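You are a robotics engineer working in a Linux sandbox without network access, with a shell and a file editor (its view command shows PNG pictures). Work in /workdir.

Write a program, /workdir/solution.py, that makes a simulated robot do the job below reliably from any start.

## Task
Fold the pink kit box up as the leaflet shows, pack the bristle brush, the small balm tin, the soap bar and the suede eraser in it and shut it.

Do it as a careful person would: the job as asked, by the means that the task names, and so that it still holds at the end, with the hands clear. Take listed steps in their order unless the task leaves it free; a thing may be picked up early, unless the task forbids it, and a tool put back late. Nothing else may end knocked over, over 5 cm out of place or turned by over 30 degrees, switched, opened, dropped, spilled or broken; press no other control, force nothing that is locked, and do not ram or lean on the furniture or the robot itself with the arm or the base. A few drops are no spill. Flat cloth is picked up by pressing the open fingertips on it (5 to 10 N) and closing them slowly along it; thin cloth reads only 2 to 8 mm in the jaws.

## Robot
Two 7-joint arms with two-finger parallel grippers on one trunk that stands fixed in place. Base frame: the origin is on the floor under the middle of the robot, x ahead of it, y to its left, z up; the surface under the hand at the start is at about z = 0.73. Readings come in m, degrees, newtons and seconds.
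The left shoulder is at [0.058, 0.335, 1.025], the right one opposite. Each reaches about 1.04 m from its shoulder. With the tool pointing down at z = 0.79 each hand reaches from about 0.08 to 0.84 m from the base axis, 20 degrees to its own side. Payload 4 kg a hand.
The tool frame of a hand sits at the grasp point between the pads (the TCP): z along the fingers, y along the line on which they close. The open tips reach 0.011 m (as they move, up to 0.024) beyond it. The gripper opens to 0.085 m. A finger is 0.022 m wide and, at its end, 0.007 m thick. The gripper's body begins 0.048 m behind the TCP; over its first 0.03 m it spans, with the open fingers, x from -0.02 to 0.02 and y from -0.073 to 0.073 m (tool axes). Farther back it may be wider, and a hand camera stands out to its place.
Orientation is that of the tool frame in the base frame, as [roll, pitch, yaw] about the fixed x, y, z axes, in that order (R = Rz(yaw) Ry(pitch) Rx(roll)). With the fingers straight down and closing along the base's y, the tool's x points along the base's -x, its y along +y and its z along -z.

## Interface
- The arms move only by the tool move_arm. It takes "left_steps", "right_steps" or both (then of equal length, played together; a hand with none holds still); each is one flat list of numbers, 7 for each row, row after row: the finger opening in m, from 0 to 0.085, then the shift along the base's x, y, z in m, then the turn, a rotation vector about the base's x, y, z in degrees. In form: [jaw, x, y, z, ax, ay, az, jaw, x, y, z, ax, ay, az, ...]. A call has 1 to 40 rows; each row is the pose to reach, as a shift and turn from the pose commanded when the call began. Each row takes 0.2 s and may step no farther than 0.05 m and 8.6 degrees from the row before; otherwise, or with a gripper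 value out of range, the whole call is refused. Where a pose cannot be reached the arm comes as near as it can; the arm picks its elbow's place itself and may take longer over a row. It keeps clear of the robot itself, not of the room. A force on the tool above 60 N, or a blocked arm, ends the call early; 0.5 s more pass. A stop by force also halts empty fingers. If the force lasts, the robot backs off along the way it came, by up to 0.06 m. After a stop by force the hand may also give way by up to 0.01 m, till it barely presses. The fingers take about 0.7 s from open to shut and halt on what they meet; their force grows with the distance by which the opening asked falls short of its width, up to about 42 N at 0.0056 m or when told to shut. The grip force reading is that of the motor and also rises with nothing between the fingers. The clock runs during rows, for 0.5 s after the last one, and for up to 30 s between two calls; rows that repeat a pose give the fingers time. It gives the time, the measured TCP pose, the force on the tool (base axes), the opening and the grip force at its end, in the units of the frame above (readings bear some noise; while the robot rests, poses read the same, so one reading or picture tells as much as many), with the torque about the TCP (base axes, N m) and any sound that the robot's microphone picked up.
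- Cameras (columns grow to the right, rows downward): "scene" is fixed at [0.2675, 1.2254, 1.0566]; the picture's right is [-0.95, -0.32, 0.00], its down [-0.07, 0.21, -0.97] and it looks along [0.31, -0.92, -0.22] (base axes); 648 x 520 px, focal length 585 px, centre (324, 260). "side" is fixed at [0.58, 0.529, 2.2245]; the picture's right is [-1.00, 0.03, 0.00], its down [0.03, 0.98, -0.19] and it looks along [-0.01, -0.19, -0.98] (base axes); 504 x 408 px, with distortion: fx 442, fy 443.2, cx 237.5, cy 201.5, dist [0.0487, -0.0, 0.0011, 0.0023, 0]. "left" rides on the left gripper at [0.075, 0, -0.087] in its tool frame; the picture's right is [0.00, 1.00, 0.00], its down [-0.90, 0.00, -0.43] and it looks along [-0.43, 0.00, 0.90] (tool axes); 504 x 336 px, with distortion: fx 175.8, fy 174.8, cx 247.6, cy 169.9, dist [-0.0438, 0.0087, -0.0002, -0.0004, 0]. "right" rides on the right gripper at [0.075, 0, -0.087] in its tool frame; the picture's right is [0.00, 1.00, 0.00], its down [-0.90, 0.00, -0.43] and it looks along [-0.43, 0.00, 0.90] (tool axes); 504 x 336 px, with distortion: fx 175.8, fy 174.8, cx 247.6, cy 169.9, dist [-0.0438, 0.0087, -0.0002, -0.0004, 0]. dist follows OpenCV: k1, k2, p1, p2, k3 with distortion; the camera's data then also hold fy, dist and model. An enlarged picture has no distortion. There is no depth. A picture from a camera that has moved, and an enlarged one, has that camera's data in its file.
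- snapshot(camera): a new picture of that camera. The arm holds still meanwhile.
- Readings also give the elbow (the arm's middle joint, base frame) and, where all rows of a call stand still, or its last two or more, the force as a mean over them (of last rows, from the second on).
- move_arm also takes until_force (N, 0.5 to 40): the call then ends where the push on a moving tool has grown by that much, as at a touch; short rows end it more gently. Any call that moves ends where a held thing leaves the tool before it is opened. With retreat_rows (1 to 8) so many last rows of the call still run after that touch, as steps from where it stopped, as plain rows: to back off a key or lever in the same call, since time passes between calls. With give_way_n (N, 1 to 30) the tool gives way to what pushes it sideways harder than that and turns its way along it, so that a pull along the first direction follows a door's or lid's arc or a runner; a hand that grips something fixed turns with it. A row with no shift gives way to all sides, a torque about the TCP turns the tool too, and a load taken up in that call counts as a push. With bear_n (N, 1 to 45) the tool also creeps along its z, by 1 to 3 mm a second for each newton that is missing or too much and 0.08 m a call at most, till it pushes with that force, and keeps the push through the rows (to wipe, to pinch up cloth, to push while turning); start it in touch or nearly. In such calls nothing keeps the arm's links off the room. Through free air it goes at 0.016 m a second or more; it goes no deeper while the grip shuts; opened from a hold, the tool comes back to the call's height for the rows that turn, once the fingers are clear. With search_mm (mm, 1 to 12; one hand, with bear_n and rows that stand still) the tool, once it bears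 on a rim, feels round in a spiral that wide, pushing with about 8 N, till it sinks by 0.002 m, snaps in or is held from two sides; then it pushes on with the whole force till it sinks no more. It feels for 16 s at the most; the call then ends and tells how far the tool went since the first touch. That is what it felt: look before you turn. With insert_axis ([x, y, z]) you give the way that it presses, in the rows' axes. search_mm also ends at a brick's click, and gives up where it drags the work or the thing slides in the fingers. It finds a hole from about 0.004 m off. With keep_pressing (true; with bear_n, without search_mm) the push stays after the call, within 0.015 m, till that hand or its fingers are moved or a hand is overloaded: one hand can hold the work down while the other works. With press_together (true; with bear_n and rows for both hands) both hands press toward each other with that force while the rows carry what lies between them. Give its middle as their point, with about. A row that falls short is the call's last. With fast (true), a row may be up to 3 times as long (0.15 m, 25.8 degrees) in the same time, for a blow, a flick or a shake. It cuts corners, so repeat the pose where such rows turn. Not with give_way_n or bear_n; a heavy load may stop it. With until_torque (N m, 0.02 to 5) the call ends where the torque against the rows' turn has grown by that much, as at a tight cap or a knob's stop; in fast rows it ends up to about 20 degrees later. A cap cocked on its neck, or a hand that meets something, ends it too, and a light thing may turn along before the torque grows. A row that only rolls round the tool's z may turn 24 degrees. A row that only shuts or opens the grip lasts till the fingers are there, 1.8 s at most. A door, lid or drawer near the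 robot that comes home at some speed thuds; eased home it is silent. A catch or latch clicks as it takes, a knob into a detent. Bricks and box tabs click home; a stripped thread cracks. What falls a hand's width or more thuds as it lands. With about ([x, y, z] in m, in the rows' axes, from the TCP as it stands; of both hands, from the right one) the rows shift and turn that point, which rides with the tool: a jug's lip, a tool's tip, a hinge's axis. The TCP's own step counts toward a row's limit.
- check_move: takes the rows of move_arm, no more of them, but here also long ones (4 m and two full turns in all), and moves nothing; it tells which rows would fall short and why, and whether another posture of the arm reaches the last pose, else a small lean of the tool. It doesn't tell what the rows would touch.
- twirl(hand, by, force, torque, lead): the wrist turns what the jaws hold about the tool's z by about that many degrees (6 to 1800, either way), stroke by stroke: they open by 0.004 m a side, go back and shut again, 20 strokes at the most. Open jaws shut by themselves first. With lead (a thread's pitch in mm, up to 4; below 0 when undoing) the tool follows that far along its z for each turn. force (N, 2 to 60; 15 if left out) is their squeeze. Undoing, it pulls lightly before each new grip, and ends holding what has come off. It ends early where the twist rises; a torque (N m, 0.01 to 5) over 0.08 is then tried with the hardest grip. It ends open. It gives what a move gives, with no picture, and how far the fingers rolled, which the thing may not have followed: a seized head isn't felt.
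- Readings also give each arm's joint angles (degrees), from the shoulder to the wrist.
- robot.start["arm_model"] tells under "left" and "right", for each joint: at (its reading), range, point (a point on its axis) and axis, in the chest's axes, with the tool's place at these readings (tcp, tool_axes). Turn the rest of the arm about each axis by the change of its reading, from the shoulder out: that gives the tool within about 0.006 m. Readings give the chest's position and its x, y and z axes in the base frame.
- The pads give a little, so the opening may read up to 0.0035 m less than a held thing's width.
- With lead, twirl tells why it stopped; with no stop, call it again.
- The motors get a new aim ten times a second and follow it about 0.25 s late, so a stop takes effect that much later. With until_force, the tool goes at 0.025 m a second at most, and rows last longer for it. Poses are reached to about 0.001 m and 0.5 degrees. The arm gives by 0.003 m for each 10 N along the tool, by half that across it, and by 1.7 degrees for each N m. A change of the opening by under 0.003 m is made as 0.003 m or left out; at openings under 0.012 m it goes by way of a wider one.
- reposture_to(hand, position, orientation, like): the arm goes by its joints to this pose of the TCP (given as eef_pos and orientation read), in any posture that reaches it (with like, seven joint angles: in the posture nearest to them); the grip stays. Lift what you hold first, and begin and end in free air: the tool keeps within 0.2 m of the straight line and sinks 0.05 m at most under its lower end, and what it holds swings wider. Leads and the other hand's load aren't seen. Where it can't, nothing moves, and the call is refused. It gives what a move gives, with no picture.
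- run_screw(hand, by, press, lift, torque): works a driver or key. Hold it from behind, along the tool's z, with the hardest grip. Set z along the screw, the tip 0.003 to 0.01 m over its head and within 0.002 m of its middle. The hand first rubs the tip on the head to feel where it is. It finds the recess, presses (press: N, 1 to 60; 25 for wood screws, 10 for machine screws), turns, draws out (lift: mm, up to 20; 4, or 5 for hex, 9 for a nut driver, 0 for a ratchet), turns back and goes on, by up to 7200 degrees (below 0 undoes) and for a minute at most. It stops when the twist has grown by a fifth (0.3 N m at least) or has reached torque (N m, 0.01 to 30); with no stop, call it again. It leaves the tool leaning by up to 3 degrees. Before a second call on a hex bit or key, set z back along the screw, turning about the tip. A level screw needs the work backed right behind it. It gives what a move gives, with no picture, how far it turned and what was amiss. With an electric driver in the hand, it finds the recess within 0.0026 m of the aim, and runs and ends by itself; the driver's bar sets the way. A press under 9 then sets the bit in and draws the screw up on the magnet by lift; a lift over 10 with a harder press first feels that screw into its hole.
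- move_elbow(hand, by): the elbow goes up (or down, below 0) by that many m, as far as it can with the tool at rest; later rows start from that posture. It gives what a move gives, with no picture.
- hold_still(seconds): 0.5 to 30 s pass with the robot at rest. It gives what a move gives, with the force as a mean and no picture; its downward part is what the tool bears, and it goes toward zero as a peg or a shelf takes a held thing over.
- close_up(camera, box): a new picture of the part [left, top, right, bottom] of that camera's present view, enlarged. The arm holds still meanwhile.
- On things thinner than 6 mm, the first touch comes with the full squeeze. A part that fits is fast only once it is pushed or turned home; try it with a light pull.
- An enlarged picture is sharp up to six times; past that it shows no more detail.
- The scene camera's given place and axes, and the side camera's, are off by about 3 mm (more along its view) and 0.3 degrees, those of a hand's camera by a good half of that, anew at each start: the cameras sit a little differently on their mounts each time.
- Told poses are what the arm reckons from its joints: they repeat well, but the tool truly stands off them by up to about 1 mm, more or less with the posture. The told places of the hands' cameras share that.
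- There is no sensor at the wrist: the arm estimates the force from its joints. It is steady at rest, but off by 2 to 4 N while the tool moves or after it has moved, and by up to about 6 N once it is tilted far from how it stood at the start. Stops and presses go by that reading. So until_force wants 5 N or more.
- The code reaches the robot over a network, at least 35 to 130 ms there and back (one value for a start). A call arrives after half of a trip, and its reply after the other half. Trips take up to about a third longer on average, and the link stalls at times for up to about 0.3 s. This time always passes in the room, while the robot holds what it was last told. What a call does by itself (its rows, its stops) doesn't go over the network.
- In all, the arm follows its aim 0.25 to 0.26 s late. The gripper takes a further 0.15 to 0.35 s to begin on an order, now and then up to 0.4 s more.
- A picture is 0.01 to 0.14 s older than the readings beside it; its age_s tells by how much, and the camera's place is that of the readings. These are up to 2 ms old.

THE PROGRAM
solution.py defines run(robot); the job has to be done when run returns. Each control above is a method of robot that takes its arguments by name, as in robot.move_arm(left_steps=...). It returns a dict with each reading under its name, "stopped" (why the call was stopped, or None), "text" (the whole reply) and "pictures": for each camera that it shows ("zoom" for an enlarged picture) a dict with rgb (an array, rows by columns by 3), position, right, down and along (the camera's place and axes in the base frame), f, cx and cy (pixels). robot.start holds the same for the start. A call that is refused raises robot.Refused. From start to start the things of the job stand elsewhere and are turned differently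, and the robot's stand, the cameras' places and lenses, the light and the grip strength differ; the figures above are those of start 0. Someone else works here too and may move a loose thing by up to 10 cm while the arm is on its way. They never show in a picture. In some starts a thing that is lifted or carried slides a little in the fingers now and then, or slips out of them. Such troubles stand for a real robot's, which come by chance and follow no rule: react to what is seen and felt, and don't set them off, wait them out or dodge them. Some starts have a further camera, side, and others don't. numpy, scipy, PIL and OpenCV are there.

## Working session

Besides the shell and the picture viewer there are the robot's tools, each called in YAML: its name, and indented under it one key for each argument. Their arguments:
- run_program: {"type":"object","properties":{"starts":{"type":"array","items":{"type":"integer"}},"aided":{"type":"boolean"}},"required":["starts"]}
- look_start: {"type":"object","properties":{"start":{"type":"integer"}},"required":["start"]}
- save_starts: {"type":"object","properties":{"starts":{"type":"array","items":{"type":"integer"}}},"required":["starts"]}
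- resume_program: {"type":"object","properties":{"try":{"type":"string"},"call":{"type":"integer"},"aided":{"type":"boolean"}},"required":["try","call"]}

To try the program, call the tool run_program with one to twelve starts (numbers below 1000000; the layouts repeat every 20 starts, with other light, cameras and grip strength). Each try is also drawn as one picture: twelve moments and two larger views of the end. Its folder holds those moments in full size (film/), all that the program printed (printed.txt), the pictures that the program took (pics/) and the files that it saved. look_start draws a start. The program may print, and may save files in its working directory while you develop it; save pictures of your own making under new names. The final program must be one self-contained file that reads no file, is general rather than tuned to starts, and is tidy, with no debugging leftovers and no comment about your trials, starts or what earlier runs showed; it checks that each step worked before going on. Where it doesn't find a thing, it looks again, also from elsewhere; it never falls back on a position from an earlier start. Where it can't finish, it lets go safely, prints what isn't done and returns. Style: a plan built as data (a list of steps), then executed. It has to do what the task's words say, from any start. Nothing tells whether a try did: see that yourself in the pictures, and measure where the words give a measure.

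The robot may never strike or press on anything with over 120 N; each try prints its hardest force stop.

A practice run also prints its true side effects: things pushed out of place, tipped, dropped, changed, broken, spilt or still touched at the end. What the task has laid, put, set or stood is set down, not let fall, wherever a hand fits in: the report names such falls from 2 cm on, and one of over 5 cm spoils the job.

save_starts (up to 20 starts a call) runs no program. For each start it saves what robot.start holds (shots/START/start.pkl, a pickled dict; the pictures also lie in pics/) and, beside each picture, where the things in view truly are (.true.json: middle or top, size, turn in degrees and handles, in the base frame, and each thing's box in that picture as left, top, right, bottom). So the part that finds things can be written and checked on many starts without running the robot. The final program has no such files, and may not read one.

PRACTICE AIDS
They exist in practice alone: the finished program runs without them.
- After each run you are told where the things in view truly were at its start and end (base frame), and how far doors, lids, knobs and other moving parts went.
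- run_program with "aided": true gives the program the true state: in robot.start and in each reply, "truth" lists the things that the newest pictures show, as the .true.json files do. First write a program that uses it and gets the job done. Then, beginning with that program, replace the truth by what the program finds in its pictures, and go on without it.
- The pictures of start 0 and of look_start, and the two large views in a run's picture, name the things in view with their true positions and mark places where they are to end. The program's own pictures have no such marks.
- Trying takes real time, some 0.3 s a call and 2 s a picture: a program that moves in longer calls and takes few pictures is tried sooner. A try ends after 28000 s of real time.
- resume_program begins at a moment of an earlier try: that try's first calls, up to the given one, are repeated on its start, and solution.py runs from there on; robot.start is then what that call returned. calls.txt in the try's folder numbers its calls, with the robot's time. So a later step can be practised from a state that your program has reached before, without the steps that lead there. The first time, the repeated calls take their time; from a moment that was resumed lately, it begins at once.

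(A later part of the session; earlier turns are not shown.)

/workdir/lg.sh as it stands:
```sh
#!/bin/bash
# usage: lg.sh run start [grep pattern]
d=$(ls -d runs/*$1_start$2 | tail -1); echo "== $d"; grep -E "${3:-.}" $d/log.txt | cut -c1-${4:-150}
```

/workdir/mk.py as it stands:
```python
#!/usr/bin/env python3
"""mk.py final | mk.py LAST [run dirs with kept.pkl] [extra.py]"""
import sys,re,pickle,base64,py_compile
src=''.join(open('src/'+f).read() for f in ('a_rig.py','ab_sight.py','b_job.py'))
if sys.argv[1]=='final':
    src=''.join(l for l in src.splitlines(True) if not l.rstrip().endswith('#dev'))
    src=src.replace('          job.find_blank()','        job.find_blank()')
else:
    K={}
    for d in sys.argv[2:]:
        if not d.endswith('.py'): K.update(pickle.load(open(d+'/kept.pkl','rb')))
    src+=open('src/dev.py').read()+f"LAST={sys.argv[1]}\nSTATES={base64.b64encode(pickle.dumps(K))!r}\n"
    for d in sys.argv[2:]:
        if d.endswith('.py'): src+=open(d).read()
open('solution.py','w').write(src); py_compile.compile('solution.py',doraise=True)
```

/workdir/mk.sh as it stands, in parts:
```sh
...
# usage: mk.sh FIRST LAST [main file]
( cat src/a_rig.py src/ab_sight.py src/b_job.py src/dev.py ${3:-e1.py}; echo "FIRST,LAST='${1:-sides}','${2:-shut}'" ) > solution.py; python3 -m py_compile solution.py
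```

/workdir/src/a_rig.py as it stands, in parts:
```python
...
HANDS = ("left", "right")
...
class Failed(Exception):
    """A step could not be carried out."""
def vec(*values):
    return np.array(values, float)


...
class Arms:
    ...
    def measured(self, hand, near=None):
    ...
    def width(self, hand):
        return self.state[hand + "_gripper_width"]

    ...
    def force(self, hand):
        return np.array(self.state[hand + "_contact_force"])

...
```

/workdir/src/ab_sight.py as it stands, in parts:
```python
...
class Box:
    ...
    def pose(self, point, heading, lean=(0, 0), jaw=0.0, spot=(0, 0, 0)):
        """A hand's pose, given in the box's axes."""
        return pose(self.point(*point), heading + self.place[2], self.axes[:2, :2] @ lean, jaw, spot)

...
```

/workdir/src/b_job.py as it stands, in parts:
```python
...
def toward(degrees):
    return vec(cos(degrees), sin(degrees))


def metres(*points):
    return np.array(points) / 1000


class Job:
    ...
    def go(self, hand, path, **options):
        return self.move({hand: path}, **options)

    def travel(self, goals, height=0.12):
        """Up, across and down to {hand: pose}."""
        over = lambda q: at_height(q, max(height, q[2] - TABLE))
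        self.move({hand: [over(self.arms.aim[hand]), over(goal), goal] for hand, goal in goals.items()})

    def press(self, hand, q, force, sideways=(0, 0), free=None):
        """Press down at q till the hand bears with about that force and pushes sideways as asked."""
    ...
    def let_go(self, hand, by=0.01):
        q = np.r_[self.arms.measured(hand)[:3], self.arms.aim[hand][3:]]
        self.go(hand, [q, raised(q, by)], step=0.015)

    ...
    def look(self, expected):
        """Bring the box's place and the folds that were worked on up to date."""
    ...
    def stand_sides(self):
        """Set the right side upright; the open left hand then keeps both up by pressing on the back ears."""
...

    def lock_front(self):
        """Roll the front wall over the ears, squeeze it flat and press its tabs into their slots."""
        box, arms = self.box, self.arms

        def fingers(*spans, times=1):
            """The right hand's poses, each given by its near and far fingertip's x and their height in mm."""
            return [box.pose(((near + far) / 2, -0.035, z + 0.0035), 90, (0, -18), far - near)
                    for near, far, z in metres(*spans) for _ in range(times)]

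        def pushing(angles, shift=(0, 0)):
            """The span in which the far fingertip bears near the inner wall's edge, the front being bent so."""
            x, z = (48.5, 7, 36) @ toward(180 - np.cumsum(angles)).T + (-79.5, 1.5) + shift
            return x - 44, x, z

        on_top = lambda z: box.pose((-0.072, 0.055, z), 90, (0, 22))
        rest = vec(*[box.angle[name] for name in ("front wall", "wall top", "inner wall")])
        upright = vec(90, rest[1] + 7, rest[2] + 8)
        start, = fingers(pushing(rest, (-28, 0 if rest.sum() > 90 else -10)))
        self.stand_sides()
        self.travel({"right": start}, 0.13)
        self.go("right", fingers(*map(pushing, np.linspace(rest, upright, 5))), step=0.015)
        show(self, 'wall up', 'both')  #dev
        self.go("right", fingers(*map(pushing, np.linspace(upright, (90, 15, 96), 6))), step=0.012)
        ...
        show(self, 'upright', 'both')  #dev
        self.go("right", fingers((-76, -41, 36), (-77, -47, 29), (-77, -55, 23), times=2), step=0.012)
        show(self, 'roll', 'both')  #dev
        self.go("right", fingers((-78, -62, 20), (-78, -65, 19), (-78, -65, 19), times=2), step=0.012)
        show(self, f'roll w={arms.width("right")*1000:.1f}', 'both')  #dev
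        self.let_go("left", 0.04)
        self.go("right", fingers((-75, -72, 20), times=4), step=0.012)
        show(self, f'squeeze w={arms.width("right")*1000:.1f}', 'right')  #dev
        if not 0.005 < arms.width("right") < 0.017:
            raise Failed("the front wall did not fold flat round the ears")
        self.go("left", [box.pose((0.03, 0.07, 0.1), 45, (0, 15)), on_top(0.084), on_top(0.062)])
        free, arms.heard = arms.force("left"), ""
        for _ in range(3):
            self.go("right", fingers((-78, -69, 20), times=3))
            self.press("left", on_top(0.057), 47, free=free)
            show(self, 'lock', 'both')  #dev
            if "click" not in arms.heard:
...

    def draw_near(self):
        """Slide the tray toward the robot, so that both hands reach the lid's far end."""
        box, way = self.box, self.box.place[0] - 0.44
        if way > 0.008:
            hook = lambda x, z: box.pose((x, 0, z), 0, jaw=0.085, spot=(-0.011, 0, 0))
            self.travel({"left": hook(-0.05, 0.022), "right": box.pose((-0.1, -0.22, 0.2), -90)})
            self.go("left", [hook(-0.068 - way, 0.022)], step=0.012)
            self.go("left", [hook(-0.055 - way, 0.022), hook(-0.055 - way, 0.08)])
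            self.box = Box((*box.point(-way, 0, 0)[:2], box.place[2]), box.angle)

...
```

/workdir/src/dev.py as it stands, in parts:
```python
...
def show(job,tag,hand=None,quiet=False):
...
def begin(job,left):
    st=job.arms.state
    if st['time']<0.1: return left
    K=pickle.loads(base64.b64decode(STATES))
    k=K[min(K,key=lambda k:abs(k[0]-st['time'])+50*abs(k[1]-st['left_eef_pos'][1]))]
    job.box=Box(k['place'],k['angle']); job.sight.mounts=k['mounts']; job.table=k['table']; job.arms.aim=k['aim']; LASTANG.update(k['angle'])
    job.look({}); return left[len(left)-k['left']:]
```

```bash
cd /workdir; for s in 65 68 77 79 69 70 82; do echo "== $s"; sed -n '/== lift_front/,$p' runs/058_start$s/log.txt | grep -vE "==|ears:|STOP|upright|home|roll:" | cut -c1-150 | sed 's/sL=92 sR=92 //'; done
```

```text
== 65
[101] off: fw?=36 in?=19 box 464,115,1 |l z35 e2,-1,6 F-2,-2,13
[103] wall up: fw=90 top=8 in=30 bw=4 box 465,115,1 tilt 4 |l z34 e2,-1,5 F-1,-2,11 |r z89 e1,0,0 F-2,-0,2
[104] below: fw=84 top=14 in=89 box 468,114,3 |l z34 e1,-1,5 F-1,-2,11 |r z50 e4,1,3 F2,0,6
[107] roll w=18.3: fw=91 top=21 in=137 box 468,114,2 |l z34 e1,-1,5 F-1,-2,11 |r z25 e6,1,4 F5,-0,6
[110] squeeze w=13.6: fw=91 top=37 in=131 box 463,111,0 |r z24 e-1,0,2 F1,-2,4
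   NOTE 113 heard: click, click
[114] lock: sL=89 sR=89 fw=90 top=88 in=92 box 463,110,0 |l z53 e3,-1,18 F-4,-2,45 |r z22 e-2,-0,-0 F0,-3,1
== 68
[104] off: fw?=35 in?=19 box 506,116,3 |l z35 e3,-1,6 F0,0,10
[106] wall up: fw=90 top=8 in=31 bw=4 box 506,116,3 tilt 4 |l z34 e3,-1,5 F1,0,8 |r z89 e-0,1,-1 F-3,2,-0
[107] below: fw=87 top=16 in=84 box 507,115,3 |l z34 e2,-1,5 F-0,0,8 |r z50 e3,2,3 F1,2,3
[110] roll w=18.9: fw=91 top=19 in=137 box 508,115,3 |l z34 e2,-1,5 F-0,0,8 |r z25 e4,1,4 F3,1,6
[113] squeeze w=15.2: fw=91 top=31 in=133 box 506,114,2 |r z25 e1,1,3 F0,-1,4
   NOTE 117 heard: click, click
[120] lock: sL=90 sR=90 fw=90 top=94 in=86 box 507,115,3 |l z52 e6,-2,20 F0,-2,46 |r z22 e0,0,-0 F0,0,-2
== 77
[100] off: fw?=37 in?=20 box 435,156,0 |l z38 e3,-2,9 F-0,-1,14
[102] wall up: fw=90 top=8 in=32 bw=4 box 435,156,0 tilt 4 |l z37 e3,-1,8 F0,-1,13 |r z89 e-0,0,1 F-3,-0,2
[103] below: fw=85 top=18 in=80 box 435,156,0 |l z37 e2,-1,7 F-1,-1,12 |r z50 e2,1,4 F-2,1,4
[107] roll w=16.0: fw=91 top=24 in=135 box 436,155,1 |l z37 e3,-1,7 F-1,-0,14 |r z30 e1,1,9 F-2,-5,15
[109] squeeze w=13.7: fw=91 top=33 in=133 box 436,155,0 |r z29 e2,1,7 F0,-4,10
   NOTE 112 heard: click, click
[114] lock: sL=89 sR=89 fw=90 top=85 in=95 box 433,155,1 |l z47 e1,1,16 F-2,3,48 |r z22 e-2,1,-0 F-5,1,-0
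== 79
[98] off: fw?=36 in?=19 box 441,156,0 |l z34 e2,-1,5 F1,-1,9
[100] wall up: fw=90 top=8 in=30 bw=4 box 441,156,0 tilt 4 |l z34 e3,-1,5 F2,-1,8 |r z89 e-1,-0,0 F-2,-1,-2
[101] below: fw=84 top=14 in=94 box 446,155,1 |l z33 e1,-1,4 F1,-1,8 |r z50 e2,1,3 F2,-2,4
[105] roll w=18.5: fw=91 top=22 in=136 box 442,156,0 |l z33 e2,-1,3 F1,-2,8 |r z25 e4,1,4 F8,-2,5
[108] squeeze w=13.5: fw=91 top=37 in=131 box 439,155,0 |r z24 e-0,0,2 F3,-2,2
   NOTE 111 heard: click, click
[113] lock: sL=90 sR=90 fw=90 top=95 in=86 box 438,158,3 |l z46 e1,0,16 F2,1,43 |r z23 e-1,1,0 F-1,-2,-0
== 69
[103] off: fw?=36 in?=23 box 568,266,-2 |l z38 e3,-1,9 F1,2,11
[105] wall up: fw=90 top=7 in=35 bw=3 box 568,266,-2 tilt 3 |l z37 e3,-1,8 F2,2,10 |r z88 e0,-0,1 F-2,-0,0
[106] below: fw=89 top=14 in=87 box 568,266,-2 |l z37 e2,-0,8 F1,2,10 |r z50 e4,1,4 F-1,-2,3
[109] roll w=18.0: fw=91 top=16 in=139 box 568,266,-2 |l z37 e2,-0,8 F1,2,9 |r z28 e3,2,6 F-0,-1,4
[111] squeeze w=15.5: fw=91 top=24 in=136 box 568,265,-2 |r z28 e4,1,5 F-0,-1,4
   NOTE 115 heard: click, click
[116] lock: sL=89 sR=89 fw=90 top=84 in=97 box 566,263,-3 |l z53 e7,-0,24 F-1,-0,45 |r z22 e-1,0,0 F-2,2,-0
== 70
[103] off: fw?=36 in?=19 box 467,166,-1 |l z34 e2,-1,5 F-0,-2,11
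[105] wall up: fw=90 top=8 in=30 bw=3 box 467,166,-1 tilt 3 |l z33 e3,-0,5 F0,-2,10 |r z89 e-0,-0,0 F-0,-1,0
[106] below: fw=86 top=14 in=93 box 470,165,-1 |l z33 e2,-1,5 F-0,-2,10 |r z50 e2,0,4 F3,0,2
[110] roll w=16.8: fw=91 top=26 in=135 box 469,166,-1 |l z33 e2,-1,4 F-1,-0,10 |r z26 e4,1,5 F7,-1,5
[113] squeeze w=11.5: fw=91 top=44 in=128 box 467,165,-2 |r z25 e1,1,3 F2,-1,4
   NOTE 116 heard: click, click
[117] lock: sL=89 sR=89 fw=90 top=86 in=94 box 466,164,-2 |l z53 e4,0,19 F-4,1,46 |r z22 e-0,0,-0 F1,2,-2
== 82
[102] off: fw?=37 in?=23 box 509,219,-4 |l z37 e2,-1,8 F2,0,14
[104] wall up: fw=90 top=7 in=34 bw=3 box 509,218,-4 tilt 3 |l z37 e2,-1,7 F2,0,14 |r z87 e-0,0,0 F-1,0,1
[105] below: fw=87 top=13 in=91 box 509,218,-4 |l z36 e2,-1,7 F1,0,14 |r z50 e2,1,4 F3,0,5
[109] roll w=17.1: fw=91 top=22 in=137 box 510,218,-4 |l z36 e3,-1,7 F1,1,14 |r z28 e4,1,6 F6,-0,8
[111] squeeze w=13.2: fw=91 top=37 in=132 box 508,217,-5 |r z27 e2,1,4 F2,-1,7
   NOTE 115 heard: click, click
[115] lock: sL=89 sR=89 fw=90 top=79 in=101 box 507,217,-5 |l z53 e5,-1,18 F0,-0,46 |r z22 e-0,0,-0 F2,0,0
```

```bash
cd /workdir && python3 - <<'EOF'
p='src/b_job.py'; s=open(p).read()
s=s.replace("box.pose((-0.072, 0.055, z), 90, (0, 22))","box.pose((-0.0745, 0.055, z), 90, (0, 22))")
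s=s.replace('''if not 0.005 < arms.width("right") < 0.017:''','''if not 0.005 < arms.width("right") < 0.022:''')
s=s.replace("return x - 44, x, z","return x - 48, x, z")
open(p,'w').write(s)
p='src/dev.py'; s=open(p).read()
s=s.replace("""job.arms.aim=k['aim']; LASTANG.update(k['angle'])
    job.look({}); return left[len(left)-k['left']:]""","""LASTANG.update(k['angle'])
    exact=min(abs(k_[0]-st['time']) for k_ in K if K[k_] is k)<0.5; left=left[len(left)-k['left']:]
    job.arms.aim=k['aim'] if exact else {h:np.r_[job.arms.measured(h,k['aim'][h][3])[:6],k['aim'][h][6]] for h in HANDS}
    job.look({} if exact else {n:u for n,(_,u,_) in left[0].folds.items()}); return left""")
open(p,'w').write(s)
EOF
./mk.py 6 runs/055_start76
```

```text
(no output)
```

resume_program:
  try: "055_start76"
  call: 112
  aided: true

```text
start 76: the program ran to its end; ended at 440 s after 82 calls; force stops 0; side effects: none; picture: runs/059_start76/film.png
truly, at the start (base frame, m): pink kit box middle [0.435, 0.155, 0.731], turned -90.0 degrees; bristle brush middle [0.505, -0.16, 0.749], turned -90.0 degrees; pink kit box inside top [0.437, 0.155, 0.733], turned -90.0 degrees; small balm tin middle [0.43, -0.095, 0.748], turned -90.0 degrees; soap bar middle [0.425, -0.188, 0.748], turned -86.0 degrees; suede eraser middle [0.352, -0.13, 0.747], turned -95.0 degrees; goods board middle [0.43, -0.14, 0.734], turned -90.0 degrees; pink kit box left side middle [0.435, 0.271, 0.731], turned to 0.0 degrees (shut 90.0, open 0.0); pink kit box front wall middle [0.334, 0.155, 0.731], turned to -0.0 degrees (shut 90.0, open 0.0); pink kit box back wall middle [0.537, 0.155, 0.731], turned to -0.0 degrees (shut 90.0, open 0.0); pink kit box wall top middle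 [0.306, 0.155, 0.731], turned to -0.0 degrees (shut 90.0, open 0.0); pink kit box left front ear middle [0.333, 0.271, 0.731], turned to -0.0 degrees (shut 90.0, open 0.0); pink kit box left back ear middle [0.536, 0.271, 0.731], turned to 0.0 degrees (shut 90.0, open 0.0); pink kit box right side middle [0.435, 0.039, 0.731], turned to 0.0 degrees (shut 90.0, open 0.0); pink kit box inner wall middle [0.279, 0.155, 0.731], turned to 0.0 degrees (shut 90.0, open 0.0); pink kit box right front ear middle [0.333, 0.039, 0.731], turned to -0.0 degrees (shut 90.0, open 0.0)
truly, at the end (base frame, m): pink kit box middle [0.381, 0.153, 0.732], turned -91.0 degrees; bristle brush middle [0.505, -0.16, 0.749], turned -90.0 degrees; pink kit box inside top [0.382, 0.153, 0.733], turned -91.0 degrees; small balm tin middle [0.43, -0.095, 0.748], turned -90.0 degrees; soap bar middle [0.425, -0.188, 0.748], turned -86.0 degrees; suede eraser middle [0.352, -0.13, 0.747], turned -95.0 degrees; pink kit box right back ear middle [0.453, 0.081, 0.762], turned to 88.8 degrees (shut 90.0, open 0.0); pink kit box left back ear middle [0.455, 0.223, 0.762], turned to 89.0 degrees (shut 90.0, open 0.0); pink kit box right side middle [0.379, 0.056, 0.755], turned to 75.6 degrees (shut 90.0, open 0.0); pink kit box left side middle [0.382, 0.251, 0.755], turned to 75.5 degrees (shut 90.0, open 0.0); pink kit box right front ear middle [0.304, 0.085, 0.763], turned to 86.2 degrees (shut 90.0, open 0.0); pink kit box inner wall middle [0.297, 0.154, 0.786], turned to 53.3 degrees (shut 90.0, open 0.0); pink kit box left front ear middle [0.306, 0.224, 0.763], turned to 86.4 degrees (shut 90.0, open 0.0); pink kit box wall top middle [0.274, 0.155, 0.773], turned to 52.4 degrees (shut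 90.0, open 0.0); pink kit box back wall middle [0.482, 0.152, 0.732], turned to -0.1 degrees (shut 90.0, open 0.0); pink kit box front wall middle [0.288, 0.155, 0.751], turned to 50.8 degrees (shut 90.0, open 0.0)
truly, parts that move: pink kit box left side turns from 90 (shut) to 0 (open) degrees: 0 at the start, 0 to 92 on the way, 75.5 at the end; pink kit box front wall turns from 90 (shut) to 0 (open) degrees: -0 at the start, -0 to 90.6 on the way, 50.8 at the end; pink kit box back wall turns from 90 (shut) to 0 (open) degrees: -0 at the start, -1.2 to 0.7 on the way, -0.1 at the end; pink kit box wall top turns from 90 (shut) to 0 (open) degrees: -0 at the start, -0 to 97.8 on the way, 52.4 at the end; pink kit box left front ear turns from 90 (shut) to 0 (open) degrees: -0 at the start, -0 to 91.7 on the way, 86.4 at the end; pink kit box left back ear turns from 90 (shut) to 0 (open) degrees: 0 at the start, 0 to 96.5 on the way, 89 at the end; pink kit box right side turns from 90 (shut) to 0 (open) degrees: 0 at the start, 0 to 92 on the way, 75.6 at the end; pink kit box inner wall turns from 90 (shut) to 0 (open) degrees: 0 at the start, 0 to 98.3 on the way, 53.3 at the end
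roll the front wall over the ears and lock it: the front wall did not fold flat round the ears
roll the front wall over the ears and lock it: the front wall stands at 53 degrees, the wall top stands at 44 degrees, the inner wall stands at 51 degrees, the left side stands at 72 degrees, the right side stands at 71 degrees
roll the front wall over the ears and lock it: the front wall did not fold flat round the ears
roll the front wall over the ears and lock it: the front wall stands at 54 degrees, the wall top stands at 42 degrees, the inner wall stands at 53 degrees, the left side stands at 72 degrees, the right side stands at 71 degrees
roll the front wall over the ears and lock it: the front wall did not fold flat round the ears
roll the front wall over the ears and lock it: the front wall stands at 49 degrees, the inner wall stands at 34 degrees, the left side stands at 72 degrees, the right side stands at 71 degrees
roll the front wall over the ears and lock it: the front wall did not fold flat round the ears
roll the front wall over the ears and lock it: the front wall stands at 49 degrees, the wall top stands at 56 degrees, the inner wall stands at 52 degrees, the left side stands at 76 degrees, the right side stands at 76 degrees
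Stopped: the front wall stands at 49 degrees, the wall top stands at 56 degrees, the inner wall stands at 52 degrees, the left side stands at 76 degrees, the right side stands at 76 degrees. Not done: roll the front wall over the ears and lock it; draw the tray within reach; fold the lid's right wing; fold the lid's left wing; fold the lid's flap; raise the back wall; pack the brush, the tin, the soap and the eraser; lower the lid with its wings inside; shut the lid with its flap tucked in.
```

```bash
cd /workdir; ./lg.sh 059 76 . 150 | grep -v STOP | sed 's/sL=92 sR=92 //'
```

```text
== runs/059_start76
[3] == flat  t=217 [427.9 153.6  -0.8] m0.98 fw=51 top=49/54 in=45/40 sL=71/71 sR=71/71 err [-0.2  0.2 -0.2]
[6] ears: fw=50 top=54 in=40 box 428,154,-1 |l z35 e2,-0,6 F0,-2,12
[7] off: fw?=50 top?=54 in=40 box 428,154,-1 |l z35 e1,-0,5 F-0,-3,12
[9] wall up: fw=65 top=72 in=45 box 428,154,-1 |l z34 e1,-0,5 F-0,-2,10 |r z52 e-4,1,7 F-12,-5,19
[10] below: fw=66 top=72 in=45 box 428,154,-1 |l z34 e1,-0,5 F-0,-2,10 |r z52 e-0,0,5 F-7,-3,15
[12] upright: fw=85 top=74 in=37 box 428,154,-1 |l z33 e2,-1,4 F-1,-1,14 |r z54 e-1,1,9 F-7,-5,21
[13] roll: beR=94 fw=90 top=94 in=64 box 437,154,0 |l z33 e2,-1,4 F0,-1,12 |r z32 e4,4,6 F-1,3,15
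[14] roll w=31.4: beR=94 fw=89 top=97 in=62 box 437,154,0 |l z33 e2,-1,4 F0,-1,12 |r z32 e9,4,10 F4,0,20
[17] squeeze w=30.7: sL?=89 sR=89 fw=88 top=87 in=57 box 416,152,-1 tilt 1 |r z27 e1,1,4 F2,-2,11
   PRINT roll the front wall over the ears and lock it: the front wall did not fold flat round the ears
[25] == lock_front  t=275 [378.7 151.1  -0.9] m0.98 fw=53/51 top=44/56 in=51/41 sL=72/71 sR=71/71 err [-0.7  0.3 -0.1]
   PRINT roll the front wall over the ears and lock it: the front wall stands at 53 degrees, the wall top stands at 44 degrees, the inner wall stands 
[28] ears: fw=50 top=56 in=40 box 379,151,-1 |l z38 e3,-2,9 F-1,-1,18
[29] off: fw?=50 top?=56 in=40 box 379,151,-1 |l z36 e2,-1,7 F1,-1,15
[31] wall up: fw=64 top=70 in=48 box 379,151,-1 |l z36 e2,-1,7 F1,-1,15 |r z51 e-5,1,6 F-9,-2,15
[32] below: fw=64 top=70 in=48 box 379,152,-1 |l z36 e2,-1,7 F1,-1,15 |r z52 e-2,1,6 F-4,0,12
[34] upright: fw=81 top=82 in=35 box 380,151,-1 |l z36 e3,-1,6 F0,0,15 |r z54 e-2,1,9 F-8,-4,22
[35] roll: fw=90 top=96 in=61 box 386,151,-1 |l z35 e2,-1,6 F-0,-1,14 |r z32 e3,4,7 F-1,4,14
[36] roll w=30.7: fw=90 top=97 in=60 box 386,151,-1 |l z35 e2,-1,6 F-0,-1,14 |r z32 e8,4,10 F5,3,20
[38] squeeze w=30.7: fw=90 top=97 in=60 box 384,151,-1 |r z32 e8,4,9 F5,3,19
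   PRINT roll the front wall over the ears and lock it: the front wall did not fold flat round the ears
[43] == lock_front  t=326 [376.  151.1  -0.7] m0.98 fw=54/52 top=42/57 in=53/39 sL=72/71 sR=71/71 err [-0.2  0.3 -0. ]
   PRINT roll the front wall over the ears and lock it: the front wall stands at 54 degrees, the wall top stands at 42 degrees, the inner wall stands 
[46] ears: fw=51 top=57 in=39 box 376,153,-1 |l z36 e3,-1,7 F-1,-0,19
[47] off: fw?=51 top?=57 in=39 box 376,153,-1 |l z36 e3,-1,7 F-0,-1,18
[49] wall up: fw=63 top=72 in=45 box 376,153,-1 |l z36 e3,-2,7 F-0,-0,18 |r z52 e-4,2,7 F-12,-3,20
[50] below: fw=63 top=72 in=45 box 376,153,-1 |l z36 e3,-2,7 F-0,-0,18 |r z52 e-1,2,5 F-8,-3,18
[52] upright: fw=79 top=84 in=29 box 377,153,-1 |l z36 e3,-2,8 F1,-1,17 |r z54 e-1,1,9 F-7,-5,24
[53] roll: fw=91 top=96 in=55 box 377,153,-1 |l z36 e4,-1,7 F-0,-1,17 |r z29 e1,3,3 F-1,4,10
[54] roll w=32.3: fw=90 top=97 in=54 box 377,153,-1 |l z36 e3,-1,7 F-1,-1,18 |r z29 e7,3,7 F5,2,17
[56] squeeze w=32.3: fw=90 top=97 in=57 box 377,153,-1 tilt 3 |r z29 e6,3,6 F3,1,16
   PRINT roll the front wall over the ears and lock it: the front wall did not fold flat round the ears
[61] == lock_front  t=377 [369.2 152.3  -1.5] m0.98 fw=49/52 top=66/57 in=34/41 sL=72/71 sR=71/71 err [-0.4  0.1  0. ]
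   PRINT roll the front wall over the ears and lock it: the front wall stands at 49 degrees, the inner wall stands at 34 degrees, the left side stands
[64] ears: fw=52 top=57 in=40 box 369,154,-1 |l z34 e3,-1,5 F1,-1,14
[65] off: fw?=52 top?=57 in=40 box 369,154,-1 |l z34 e3,-1,5 F0,-0,14
[67] wall up: fw=64 top=69 in=49 box 369,154,-1 |l z33 e2,-1,4 F0,-0,13 |r z50 e-6,1,10 F-13,-6,26
[68] below: fw=65 top=69 in=49 box 369,154,-1 |l z33 e2,-1,4 F0,-0,13 |r z51 e-3,1,4 F-8,-2,14
[70] upright: fw=85 top=72 in=40 box 370,154,-1 |l z33 e2,-1,4 F0,-1,12 |r z54 e-1,1,9 F-7,-5,20
[71] roll: beL=96 beR=96 fw=89 top=74 in=97 box 381,154,-1 |l z32 e2,-0,3 F0,-1,10 |r z36 e-2,7,10 F-9,4,20
[72] roll w=37.6: beL=96 beR=96 fw=89 top=74 in=97 box 381,154,-1 |l z32 e2,-0,3 F-0,-0,10 |r z36 e3,7,13 F-3,3,24
[75] squeeze w=37.3: fw=89 top=74 in=98 box 381,154,-1 |r z36 e6,6,13 F2,4,23
   PRINT roll the front wall over the ears and lock it: the front wall did not fold flat round the ears
[80] == lock_front  t=430 [380.  152.9  -0.7] m0.97 fw=49/51 top=56/52 in=52/53 sL=76/76 sR=76/76 err [-0.6 -0.3  0.2]
   PRINT roll the front wall over the ears and lock it: the front wall stands at 49 degrees, the wall top stands at 56 degrees, the inner wall stands 
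   PRINT Stopped: the front wall stands at 49 degrees, the wall top stands at 56 degrees, the inner wall stands at 52 degrees, the left side stands at
```

```bash
cd /workdir && python3 - <<'EOF'
p='src/b_job.py'; s=open(p).read()
a=s.index('''    def lock_front(self):''')
b=s.index('''    def draw_near(self):''')
s=s[:a]+'''    def astride(self, *spans, times=1, tilt=0):
        """The right hand's poses at the front wall, each given by its near and far fingertip's x and height in mm."""
        return [self.box.pose((near, -0.035, z + 0.0035), 90, (-tilt, -18), far - near, (0, (near - far) / 2, 0))
                for near, far, z in metres(*spans) for _ in range(times)]

    def bend_front(self):
        """Get the right fingers astride the upright front wall, with the inner wall bent down under the far one."""
        def pushing(angles, shift=(0, 0)):
            x, z = (48.5, 7, 36) @ toward(180 - np.cumsum(angles)).T + (-79.5, 1.5) + shift
            return x - 48, x, z

        rest = vec(*[self.box.angle[name] for name in ("front wall", "wall top", "inner wall")])
        if rest[1] + rest[2] < 50:
            upright = vec(90, rest[1] + 7, rest[2] + 8)
            bends = [*np.linspace(rest, upright, 5), *np.linspace(upright, (90, 15, 96), 6)[1:]]
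            path = self.astride(pushing(rest, (-28, -10)), *map(pushing, bends))
        else:  # the inner wall is creased already and would land on the ears: the near finger goes first
            path = (self.astride((-122, -37, 26), (-100, -15, 33), (-77, 8, 40), tilt=25)
                    + self.astride((-77, -35, 44), times=4, tilt=25))
        self.travel({"right": path[0]}, 0.13)
        self.go("right", path[1:], step=0.012)
        show(self, 'below', 'both')  #dev
        self.go("right", self.astride((-76, -41, 42), times=3), step=0.012)
        show(self, 'upright', 'both')  #dev

    def lock_front(self):
        """Roll the front wall over the ears, squeeze it flat and press its tabs into their slots."""
        box, arms = self.box, self.arms
        on_top = lambda z: box.pose((-0.0745, 0.055, z), 90, (0, 22))
        work = lambda *spans, times: self.go("right", self.astride(*spans, times=times), step=0.012)
        self.stand_sides()
        self.bend_front()
        work((-76, -41, 36), (-77, -47, 29), (-77, -55, 23), (-78, -62, 20), (-78, -65, 19), (-78, -65, 19), times=2)
        show(self, f'roll w={arms.width("right")*1000:.1f}', 'both')  #dev
        self.let_go("left", 0.04)
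        work((-75, -72, 20), times=4)
        show(self, f'squeeze w={arms.width("right")*1000:.1f}', 'right')  #dev
        if not 0.005 < arms.width("right") < 0.022:
            raise Failed("the front wall did not fold flat round the ears")
        self.go("left", [box.pose((0.03, 0.07, 0.1), 45, (0, 15)), on_top(0.084), on_top(0.062)])
        free, arms.heard = arms.force("left"), ""
        for _ in range(3):
            work((-78, -69, 20), times=3)
            self.press("left", on_top(0.057), 47, free=free)
            show(self, 'lock', 'both')  #dev
            if "click" not in arms.heard:
                self.go("right", self.astride((-78, -69, 13), times=2), step=0.004)
                show(self, 'drag', 'both')  #dev
            work((-81, -63, 13), times=3)
            if "click" in arms.heard:
                break
            self.let_go("left", 0.005)
            work((-75, -72, 20), times=4)
        self.let_go("left", 0.06)
        self.go("right", self.astride((-105, -20, 30), times=3) + self.astride((-105, -20, 90)))

'''+s[b:]
open(p,'w').write(s)
EOF
echo "ATTEMPTS=2" > x_two.py; ./mk.py 6 runs/055_start76 x_two.py
```

```text
(no output)
```

resume_program:
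  try: "055_start76"
  call: 112
  aided: true

```text
start 76: the program ran to its end; ended at 293 s after 38 calls; force stops 0; side effects: none; picture: runs/060_start76/film.png
truly, at the start (base frame, m): pink kit box middle [0.435, 0.155, 0.731], turned -90.0 degrees; bristle brush middle [0.505, -0.16, 0.749], turned -90.0 degrees; pink kit box inside top [0.437, 0.155, 0.733], turned -90.0 degrees; small balm tin middle [0.43, -0.095, 0.748], turned -90.0 degrees; soap bar middle [0.425, -0.188, 0.748], turned -86.0 degrees; suede eraser middle [0.352, -0.13, 0.747], turned -95.0 degrees; goods board middle [0.43, -0.14, 0.734], turned -90.0 degrees; pink kit box left side middle [0.435, 0.271, 0.731], turned to 0.0 degrees (shut 90.0, open 0.0); pink kit box front wall middle [0.334, 0.155, 0.731], turned to -0.0 degrees (shut 90.0, open 0.0); pink kit box back wall middle [0.537, 0.155, 0.731], turned to -0.0 degrees (shut 90.0, open 0.0); pink kit box wall top middle [0.306, 0.155, 0.731], turned to -0.0 degrees (shut 90.0, open 0.0); pink kit box left front ear middle [0.333, 0.271, 0.731], turned to -0.0 degrees (shut 90.0, open 0.0); pink kit box left back ear middle [0.536, 0.271, 0.731], turned to 0.0 degrees (shut 90.0, open 0.0); pink kit box right side middle [0.435, 0.039, 0.731], turned to 0.0 degrees (shut 90.0, open 0.0); pink kit box inner wall middle [0.279, 0.155, 0.731], turned to 0.0 degrees (shut 90.0, open 0.0); pink kit box right front ear middle [0.333, 0.039, 0.731], turned to -0.0 degrees (shut 90.0, open 0.0)
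truly, at the end (base frame, m): pink kit box middle [0.432, 0.155, 0.732], turned -91.0 degrees; bristle brush middle [0.505, -0.16, 0.749], turned -90.0 degrees; pink kit box inside top [0.434, 0.155, 0.733], turned -91.0 degrees; small balm tin middle [0.43, -0.095, 0.748], turned -90.0 degrees; soap bar middle [0.425, -0.188, 0.748], turned -86.0 degrees; suede eraser middle [0.352, -0.13, 0.747], turned -95.0 degrees; pink kit box left back ear middle [0.508, 0.218, 0.756], turned to 87.4 degrees (shut 90.0, open 0.0); pink kit box right back ear middle [0.505, 0.089, 0.756], turned to 88.7 degrees (shut 90.0, open 0.0); pink kit box left side middle [0.434, 0.246, 0.756], turned to 89.3 degrees (shut 90.0, open 0.0); pink kit box right side middle [0.43, 0.063, 0.756], turned to 89.3 degrees (shut 90.0, open 0.0); pink kit box wall top middle [0.359, 0.156, 0.781], turned to 90.0 degrees (shut 90.0, open 0.0); pink kit box right front ear middle [0.358, 0.093, 0.756], turned to 89.6 degrees (shut 90.0, open 0.0); pink kit box inner wall middle [0.362, 0.156, 0.756], turned to 89.2 degrees (shut 90.0, open 0.0); pink kit box back wall middle [0.533, 0.153, 0.732], turned to -0.0 degrees (shut 90.0, open 0.0); pink kit box front wall middle [0.355, 0.156, 0.756], turned to 89.4 degrees (shut 90.0, open 0.0); pink kit box right lid wing middle [0.63, 0.045, 0.732], turned to 0.1 degrees (shut 90.0, open 0.0)
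truly, parts that move: pink kit box left side turns from 90 (shut) to 0 (open) degrees: 0 at the start, 0 to 92 on the way, 89.3 at the end; pink kit box front wall turns from 90 (shut) to 0 (open) degrees: -0 at the start, -0 to 90.5 on the way, 89.4 at the end; pink kit box back wall turns from 90 (shut) to 0 (open) degrees: -0 at the start, -0.1 to 1.3 on the way, -0 at the end; pink kit box wall top turns from 90 (shut) to 0 (open) degrees: -0 at the start, -0 to 90 on the way, 90 at the end; pink kit box left front ear turns from 90 (shut) to 0 (open) degrees: -0 at the start, -0 to 90 on the way, 89.6 at the end; pink kit box left back ear turns from 90 (shut) to 0 (open) degrees: 0 at the start, 0 to 90.3 on the way, 87.4 at the end; pink kit box right side turns from 90 (shut) to 0 (open) degrees: 0 at the start, 0 to 92 on the way, 89.3 at the end; pink kit box inner wall turns from 90 (shut) to 0 (open) degrees: 0 at the start, 0 to 108.7 on the way, 89.2 at the end
```

```bash
cd /workdir; ./lg.sh 060 76 . 150 | grep -vE "STOP|PRINT|ears:|off:" | sed 's/sL=92 sR=92 //'
```

```text
== runs/060_start76
[3] == flat  t=217 [428.  153.5  -0.7] m0.98 fw=50 top=52/54 in=43/40 sL=72/71 sR=71/71 err [-0.1  0.1 -0.1]
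[9] below: fw=80 top=54 in=40 box 434,154,0 tilt 1 |l z33 e2,-0,4 F-0,-1,9 |r z52 e-0,-0,-1 F-1,0,0
[10] upright: fw=86 top=68 in=49 box 435,154,0 |l z33 e1,-0,4 F-1,-1,8 |r z44 e1,-0,-0 F-1,-1,1
[11] roll w=16.8: fw=89 top=83 in=83 box 431,155,-1 |l z33 e1,-0,4 F-2,-1,8 |r z24 e4,0,3 F4,1,7
[14] squeeze w=15.2: sL=88 sR=88 fw=89 top=78 in=91 box 428,155,-1 |r z24 e2,1,2 F0,0,5
[18] lock: sL=88 sR=88 fw=89 top=76 in=95 box 428,154,-1 |l z54 e2,-1,17 F-1,-4,48 |r z24 e1,1,2 F1,0,6
[19] drag: sL=88 sR=88 fw=89 top=76 in=95 box 428,154,-1 |l z54 e2,-1,17 F-1,-4,48 |r z24 e1,1,9 F-1,-4,19
[25] lock: sL=88 sR=88 fw=90 top=70 in=108 box 428,154,-1 |l z54 e2,-3,17 F-0,-3,48 |r z21 e0,-0,-1 F-1,-2,1
[26] drag: sL=88 sR=88 fw=90 top=70 in=108 box 428,154,-1 |l z54 e2,-3,17 F-0,-3,47 |r z20 e0,1,4 F-3,-4,7
   NOTE 31 heard: click, click
[32] lock: sL=89 sR=89 fw=90 top=88 in=92 box 428,154,-1 |l z53 e2,-1,17 F-2,-2,50 |r z22 e1,-0,-0 F0,-0,-1
[38] == lock_front  t=293 [431.9 154.5  -1.1] m0.98 fw=89/89 top=89/90 in=89/89 sL=90/89 sR=89/89 err [-0.1 -0.1  0.1]
```

```bash
cd /workdir && ls && cat mk.py && cat src/a_rig.py
```

```text
__pycache__
arm.py
e1.py
e1_full.py
e2.py
lg.sh
lib0.py
mk.py
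mk.sh
mont.py
pics
rect.py
rect2.py
runs
shots
solution.py
src
start0
v
vt1.py
vt2.py
vt3.py
vt4.py
vt5.py
vt6.py
vt7.py
vt8.py
vt9.py
x1.py
x_once.py
x_two.py
#!/usr/bin/env python3
"""mk.py final | mk.py LAST [run dirs with kept.pkl] [extra.py]"""
import sys,re,pickle,base64,py_compile
src=''.join(open('src/'+f).read() for f in ('a_rig.py','ab_sight.py','b_job.py'))
if sys.argv[1]=='final':
    src=''.join(l for l in src.splitlines(True) if not l.rstrip().endswith('#dev'))
    src=src.replace('          job.find_blank()','        job.find_blank()')
else:
    K={}
    for d in sys.argv[2:]:
        if not d.endswith('.py'): K.update(pickle.load(open(d+'/kept.pkl','rb')))
    src+=open('src/dev.py').read()+f"LAST={sys.argv[1]}\nSTATES={base64.b64encode(pickle.dumps(K))!r}\n"
    for d in sys.argv[2:]:
        if d.endswith('.py'): src+=open(d).read()
open('solution.py','w').write(src); py_compile.compile('solution.py',doraise=True)
import re
from collections import namedtuple

import cv2
import numpy as np
from scipy.spatial.transform import Rotation as Rot

HANDS = ("left", "right")
SIGN = {"left": 1, "right": -1}
OTHER = {"left": "right", "right": "left"}
DOWN = np.diag([1.0, -1.0, -1.0])
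SHOULDER, ARM, WRIST = (0.058, 0.335, 1.025), 0.722, 0.31


class Failed(Exception):
    """A step could not be carried out."""


def vec(*values):
    return np.array(values, float)


def sin(degrees):
    return np.sin(np.radians(degrees))


def cos(degrees):
    return np.cos(np.radians(degrees))


def turn(axis, degrees):
    return Rot.from_rotvec(np.asarray(axis, float) * degrees, degrees=True).as_matrix()


def tool_axes(heading, lean):
    """Tool pointing down, its camera toward `heading`, its body leaning by (toward x, toward y) degrees."""
    return turn((-lean[1], lean[0], 0), 1) @ turn((0, 0, 1), heading) @ DOWN


def tip_reach(jaw):
    """How far the fingertips reach beyond the TCP at this opening."""
    return np.sqrt(0.0575 ** 2 - (jaw / 2 - 0.0055) ** 2) - 0.033


def pose(point, heading, lean=(0, 0), jaw=0.0, spot=(0, 0, 0)):
    """The pose [x, y, z, heading, lean x, lean y, jaw] that brings a spot of the fingertips to a point."""
    tcp = point - tool_axes(heading, lean) @ (np.asarray(spot, float) + (0, 0, tip_reach(jaw)))
    return np.r_[tcp, heading, lean, jaw]


def within_reach(hand, q):
    """The pose, leaned about the fingertips toward the shoulder as far as the arm needs to get there."""
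    shoulder = vec(*SHOULDER) * (1, SIGN[hand], 1)
    tip = q[:3] + tool_axes(q[3], q[4:6])[:, 2] * tip_reach(q[6])
    for _ in range(3):
        way = shoulder - q[:3] + WRIST * tool_axes(q[3], q[4:6])[:, 2]
        lack = np.linalg.norm(way) - ARM
        if lack > 0:
            q = pose(tip, q[3], q[4:6] + np.degrees(lack / WRIST) * way[:2] / np.linalg.norm(way[:2]), q[6])
    return q


class Arms:
    """Moves the hands through absolute poses and keeps track of what was last commanded."""

    def __init__(self, robot):
        self.robot, self.state = robot, robot.start
        self.aim, self.heard = {}, ""
        for hand in HANDS:
            wound = self.state[hand + "_joint angles"][6] * np.sign(self.state["arm_model"][hand]["axis"][6][2])
            self.aim[hand] = self.measured(hand, wound)

    def call(self, name, **arguments):
        reply = getattr(self.robot, name)(**arguments)
        if "left_eef_pos" in reply:
            self.state = reply
        self.heard += " ".join(line for line in reply["text"].splitlines() if "heard:" in line)
        return reply

    def measured(self, hand, near=None):
        near = self.aim[hand][3] if near is None else near
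        axes = Rot.from_euler("xyz", self.state[hand + "_orientation"], degrees=True).as_matrix()
        up = -axes[:, 2]
        lean = up[:2] / max(np.hypot(*up[:2]), 1e-9) * np.degrees(np.arctan2(np.hypot(*up[:2]), up[2]))
        ahead = turn((lean[1], -lean[0], 0), 1) @ axes[:, 0]
        heading = near + (np.degrees(np.arctan2(ahead[1], ahead[0])) - near + 180) % 360 - 180
        return np.r_[self.state[hand + "_eef_pos"], heading, lean, np.clip(self.width(hand), 0, 0.085)]

    def width(self, hand):
        return self.state[hand + "_gripper_width"]

    def holds(self, hand):
        """Whether something keeps the fingers from closing as far as they were told."""
        return self.width(hand) > self.aim[hand][6] + 0.0015 and self.state[hand + "_grip_force"] > 6

    def force(self, hand):
        return np.array(self.state[hand + "_contact_force"])

    def rows(self, paths, step):
        """Poses, row by row, that lead through {hand: [pose, ...]} in steps of at most `step` m."""
        rows, last = [], self.aim
        for k in range(max(map(len, paths.values()))):
            goal = {hand: within_reach(hand, path[min(k, len(path) - 1)]) for hand, path in paths.items()}
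            gaps = [goal[hand] - last[hand] for hand in paths]
            count = max(max(np.linalg.norm(d[:3]) / step, (abs(d[3]) + np.hypot(*d[4:6])) / 8.2) for d in gaps)
            shares = np.linspace(0, 1, max(1, int(np.ceil(count - 1e-6))) + 1)[1:]
            rows += [{hand: last[hand] + share * gap for hand, gap in zip(paths, gaps)} for share in shares]
            last = goal
        return rows

    def move(self, paths, step=0.04, carrying=False, **options):
        """Run {hand: [pose, ...]}. Returns why it ended early, or None.

        Card that slips off the fingers also stops the robot; unless a thing is carried, the move then goes on.
        """
        rows, slips = self.rows(paths, step), 0
        while rows:
            part, rows = rows[:40], rows[40:]
            steps = {hand + "_steps": self.steps(hand, [row[hand] for row in part]) for hand in part[0]}
            reply = self.call("move_arm", **steps, **options)
            stopped = reply["stopped"] or ("out of reach" if "out of reach" in reply["text"] else None)
            before = dict(self.aim)
            self.aim.update(part[-1])
            if not stopped:
                continue
            for hand in HANDS if reply["stopped"] else part[0]:
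                self.aim[hand] = np.r_[self.measured(hand)[:6], self.aim[hand][6]]
            slips += 1
            if carrying or slips > 3 or "left the tool" not in stopped:
                return stopped
            row = re.search(r"row (\d+)", stopped)
            left = part[min(int(row.group(1)), len(part)) - 1 if row else -1:] + rows
            rows = self.rows({hand: [row.get(hand, before[hand]) for row in left] for hand in HANDS}, step)
        return None

    def steps(self, hand, poses):
        start = self.aim[hand]
        back = tool_axes(start[3], start[4:6]).T
        numbers = []
        for q in poses:
            spin = Rot.from_matrix(tool_axes(q[3], q[4:6]) @ back).as_rotvec(degrees=True)
            numbers += [float(np.clip(q[6], 0, 0.085)), *(q[:3] - start[:3]).tolist(), *spin.tolist()]
        return numbers
```

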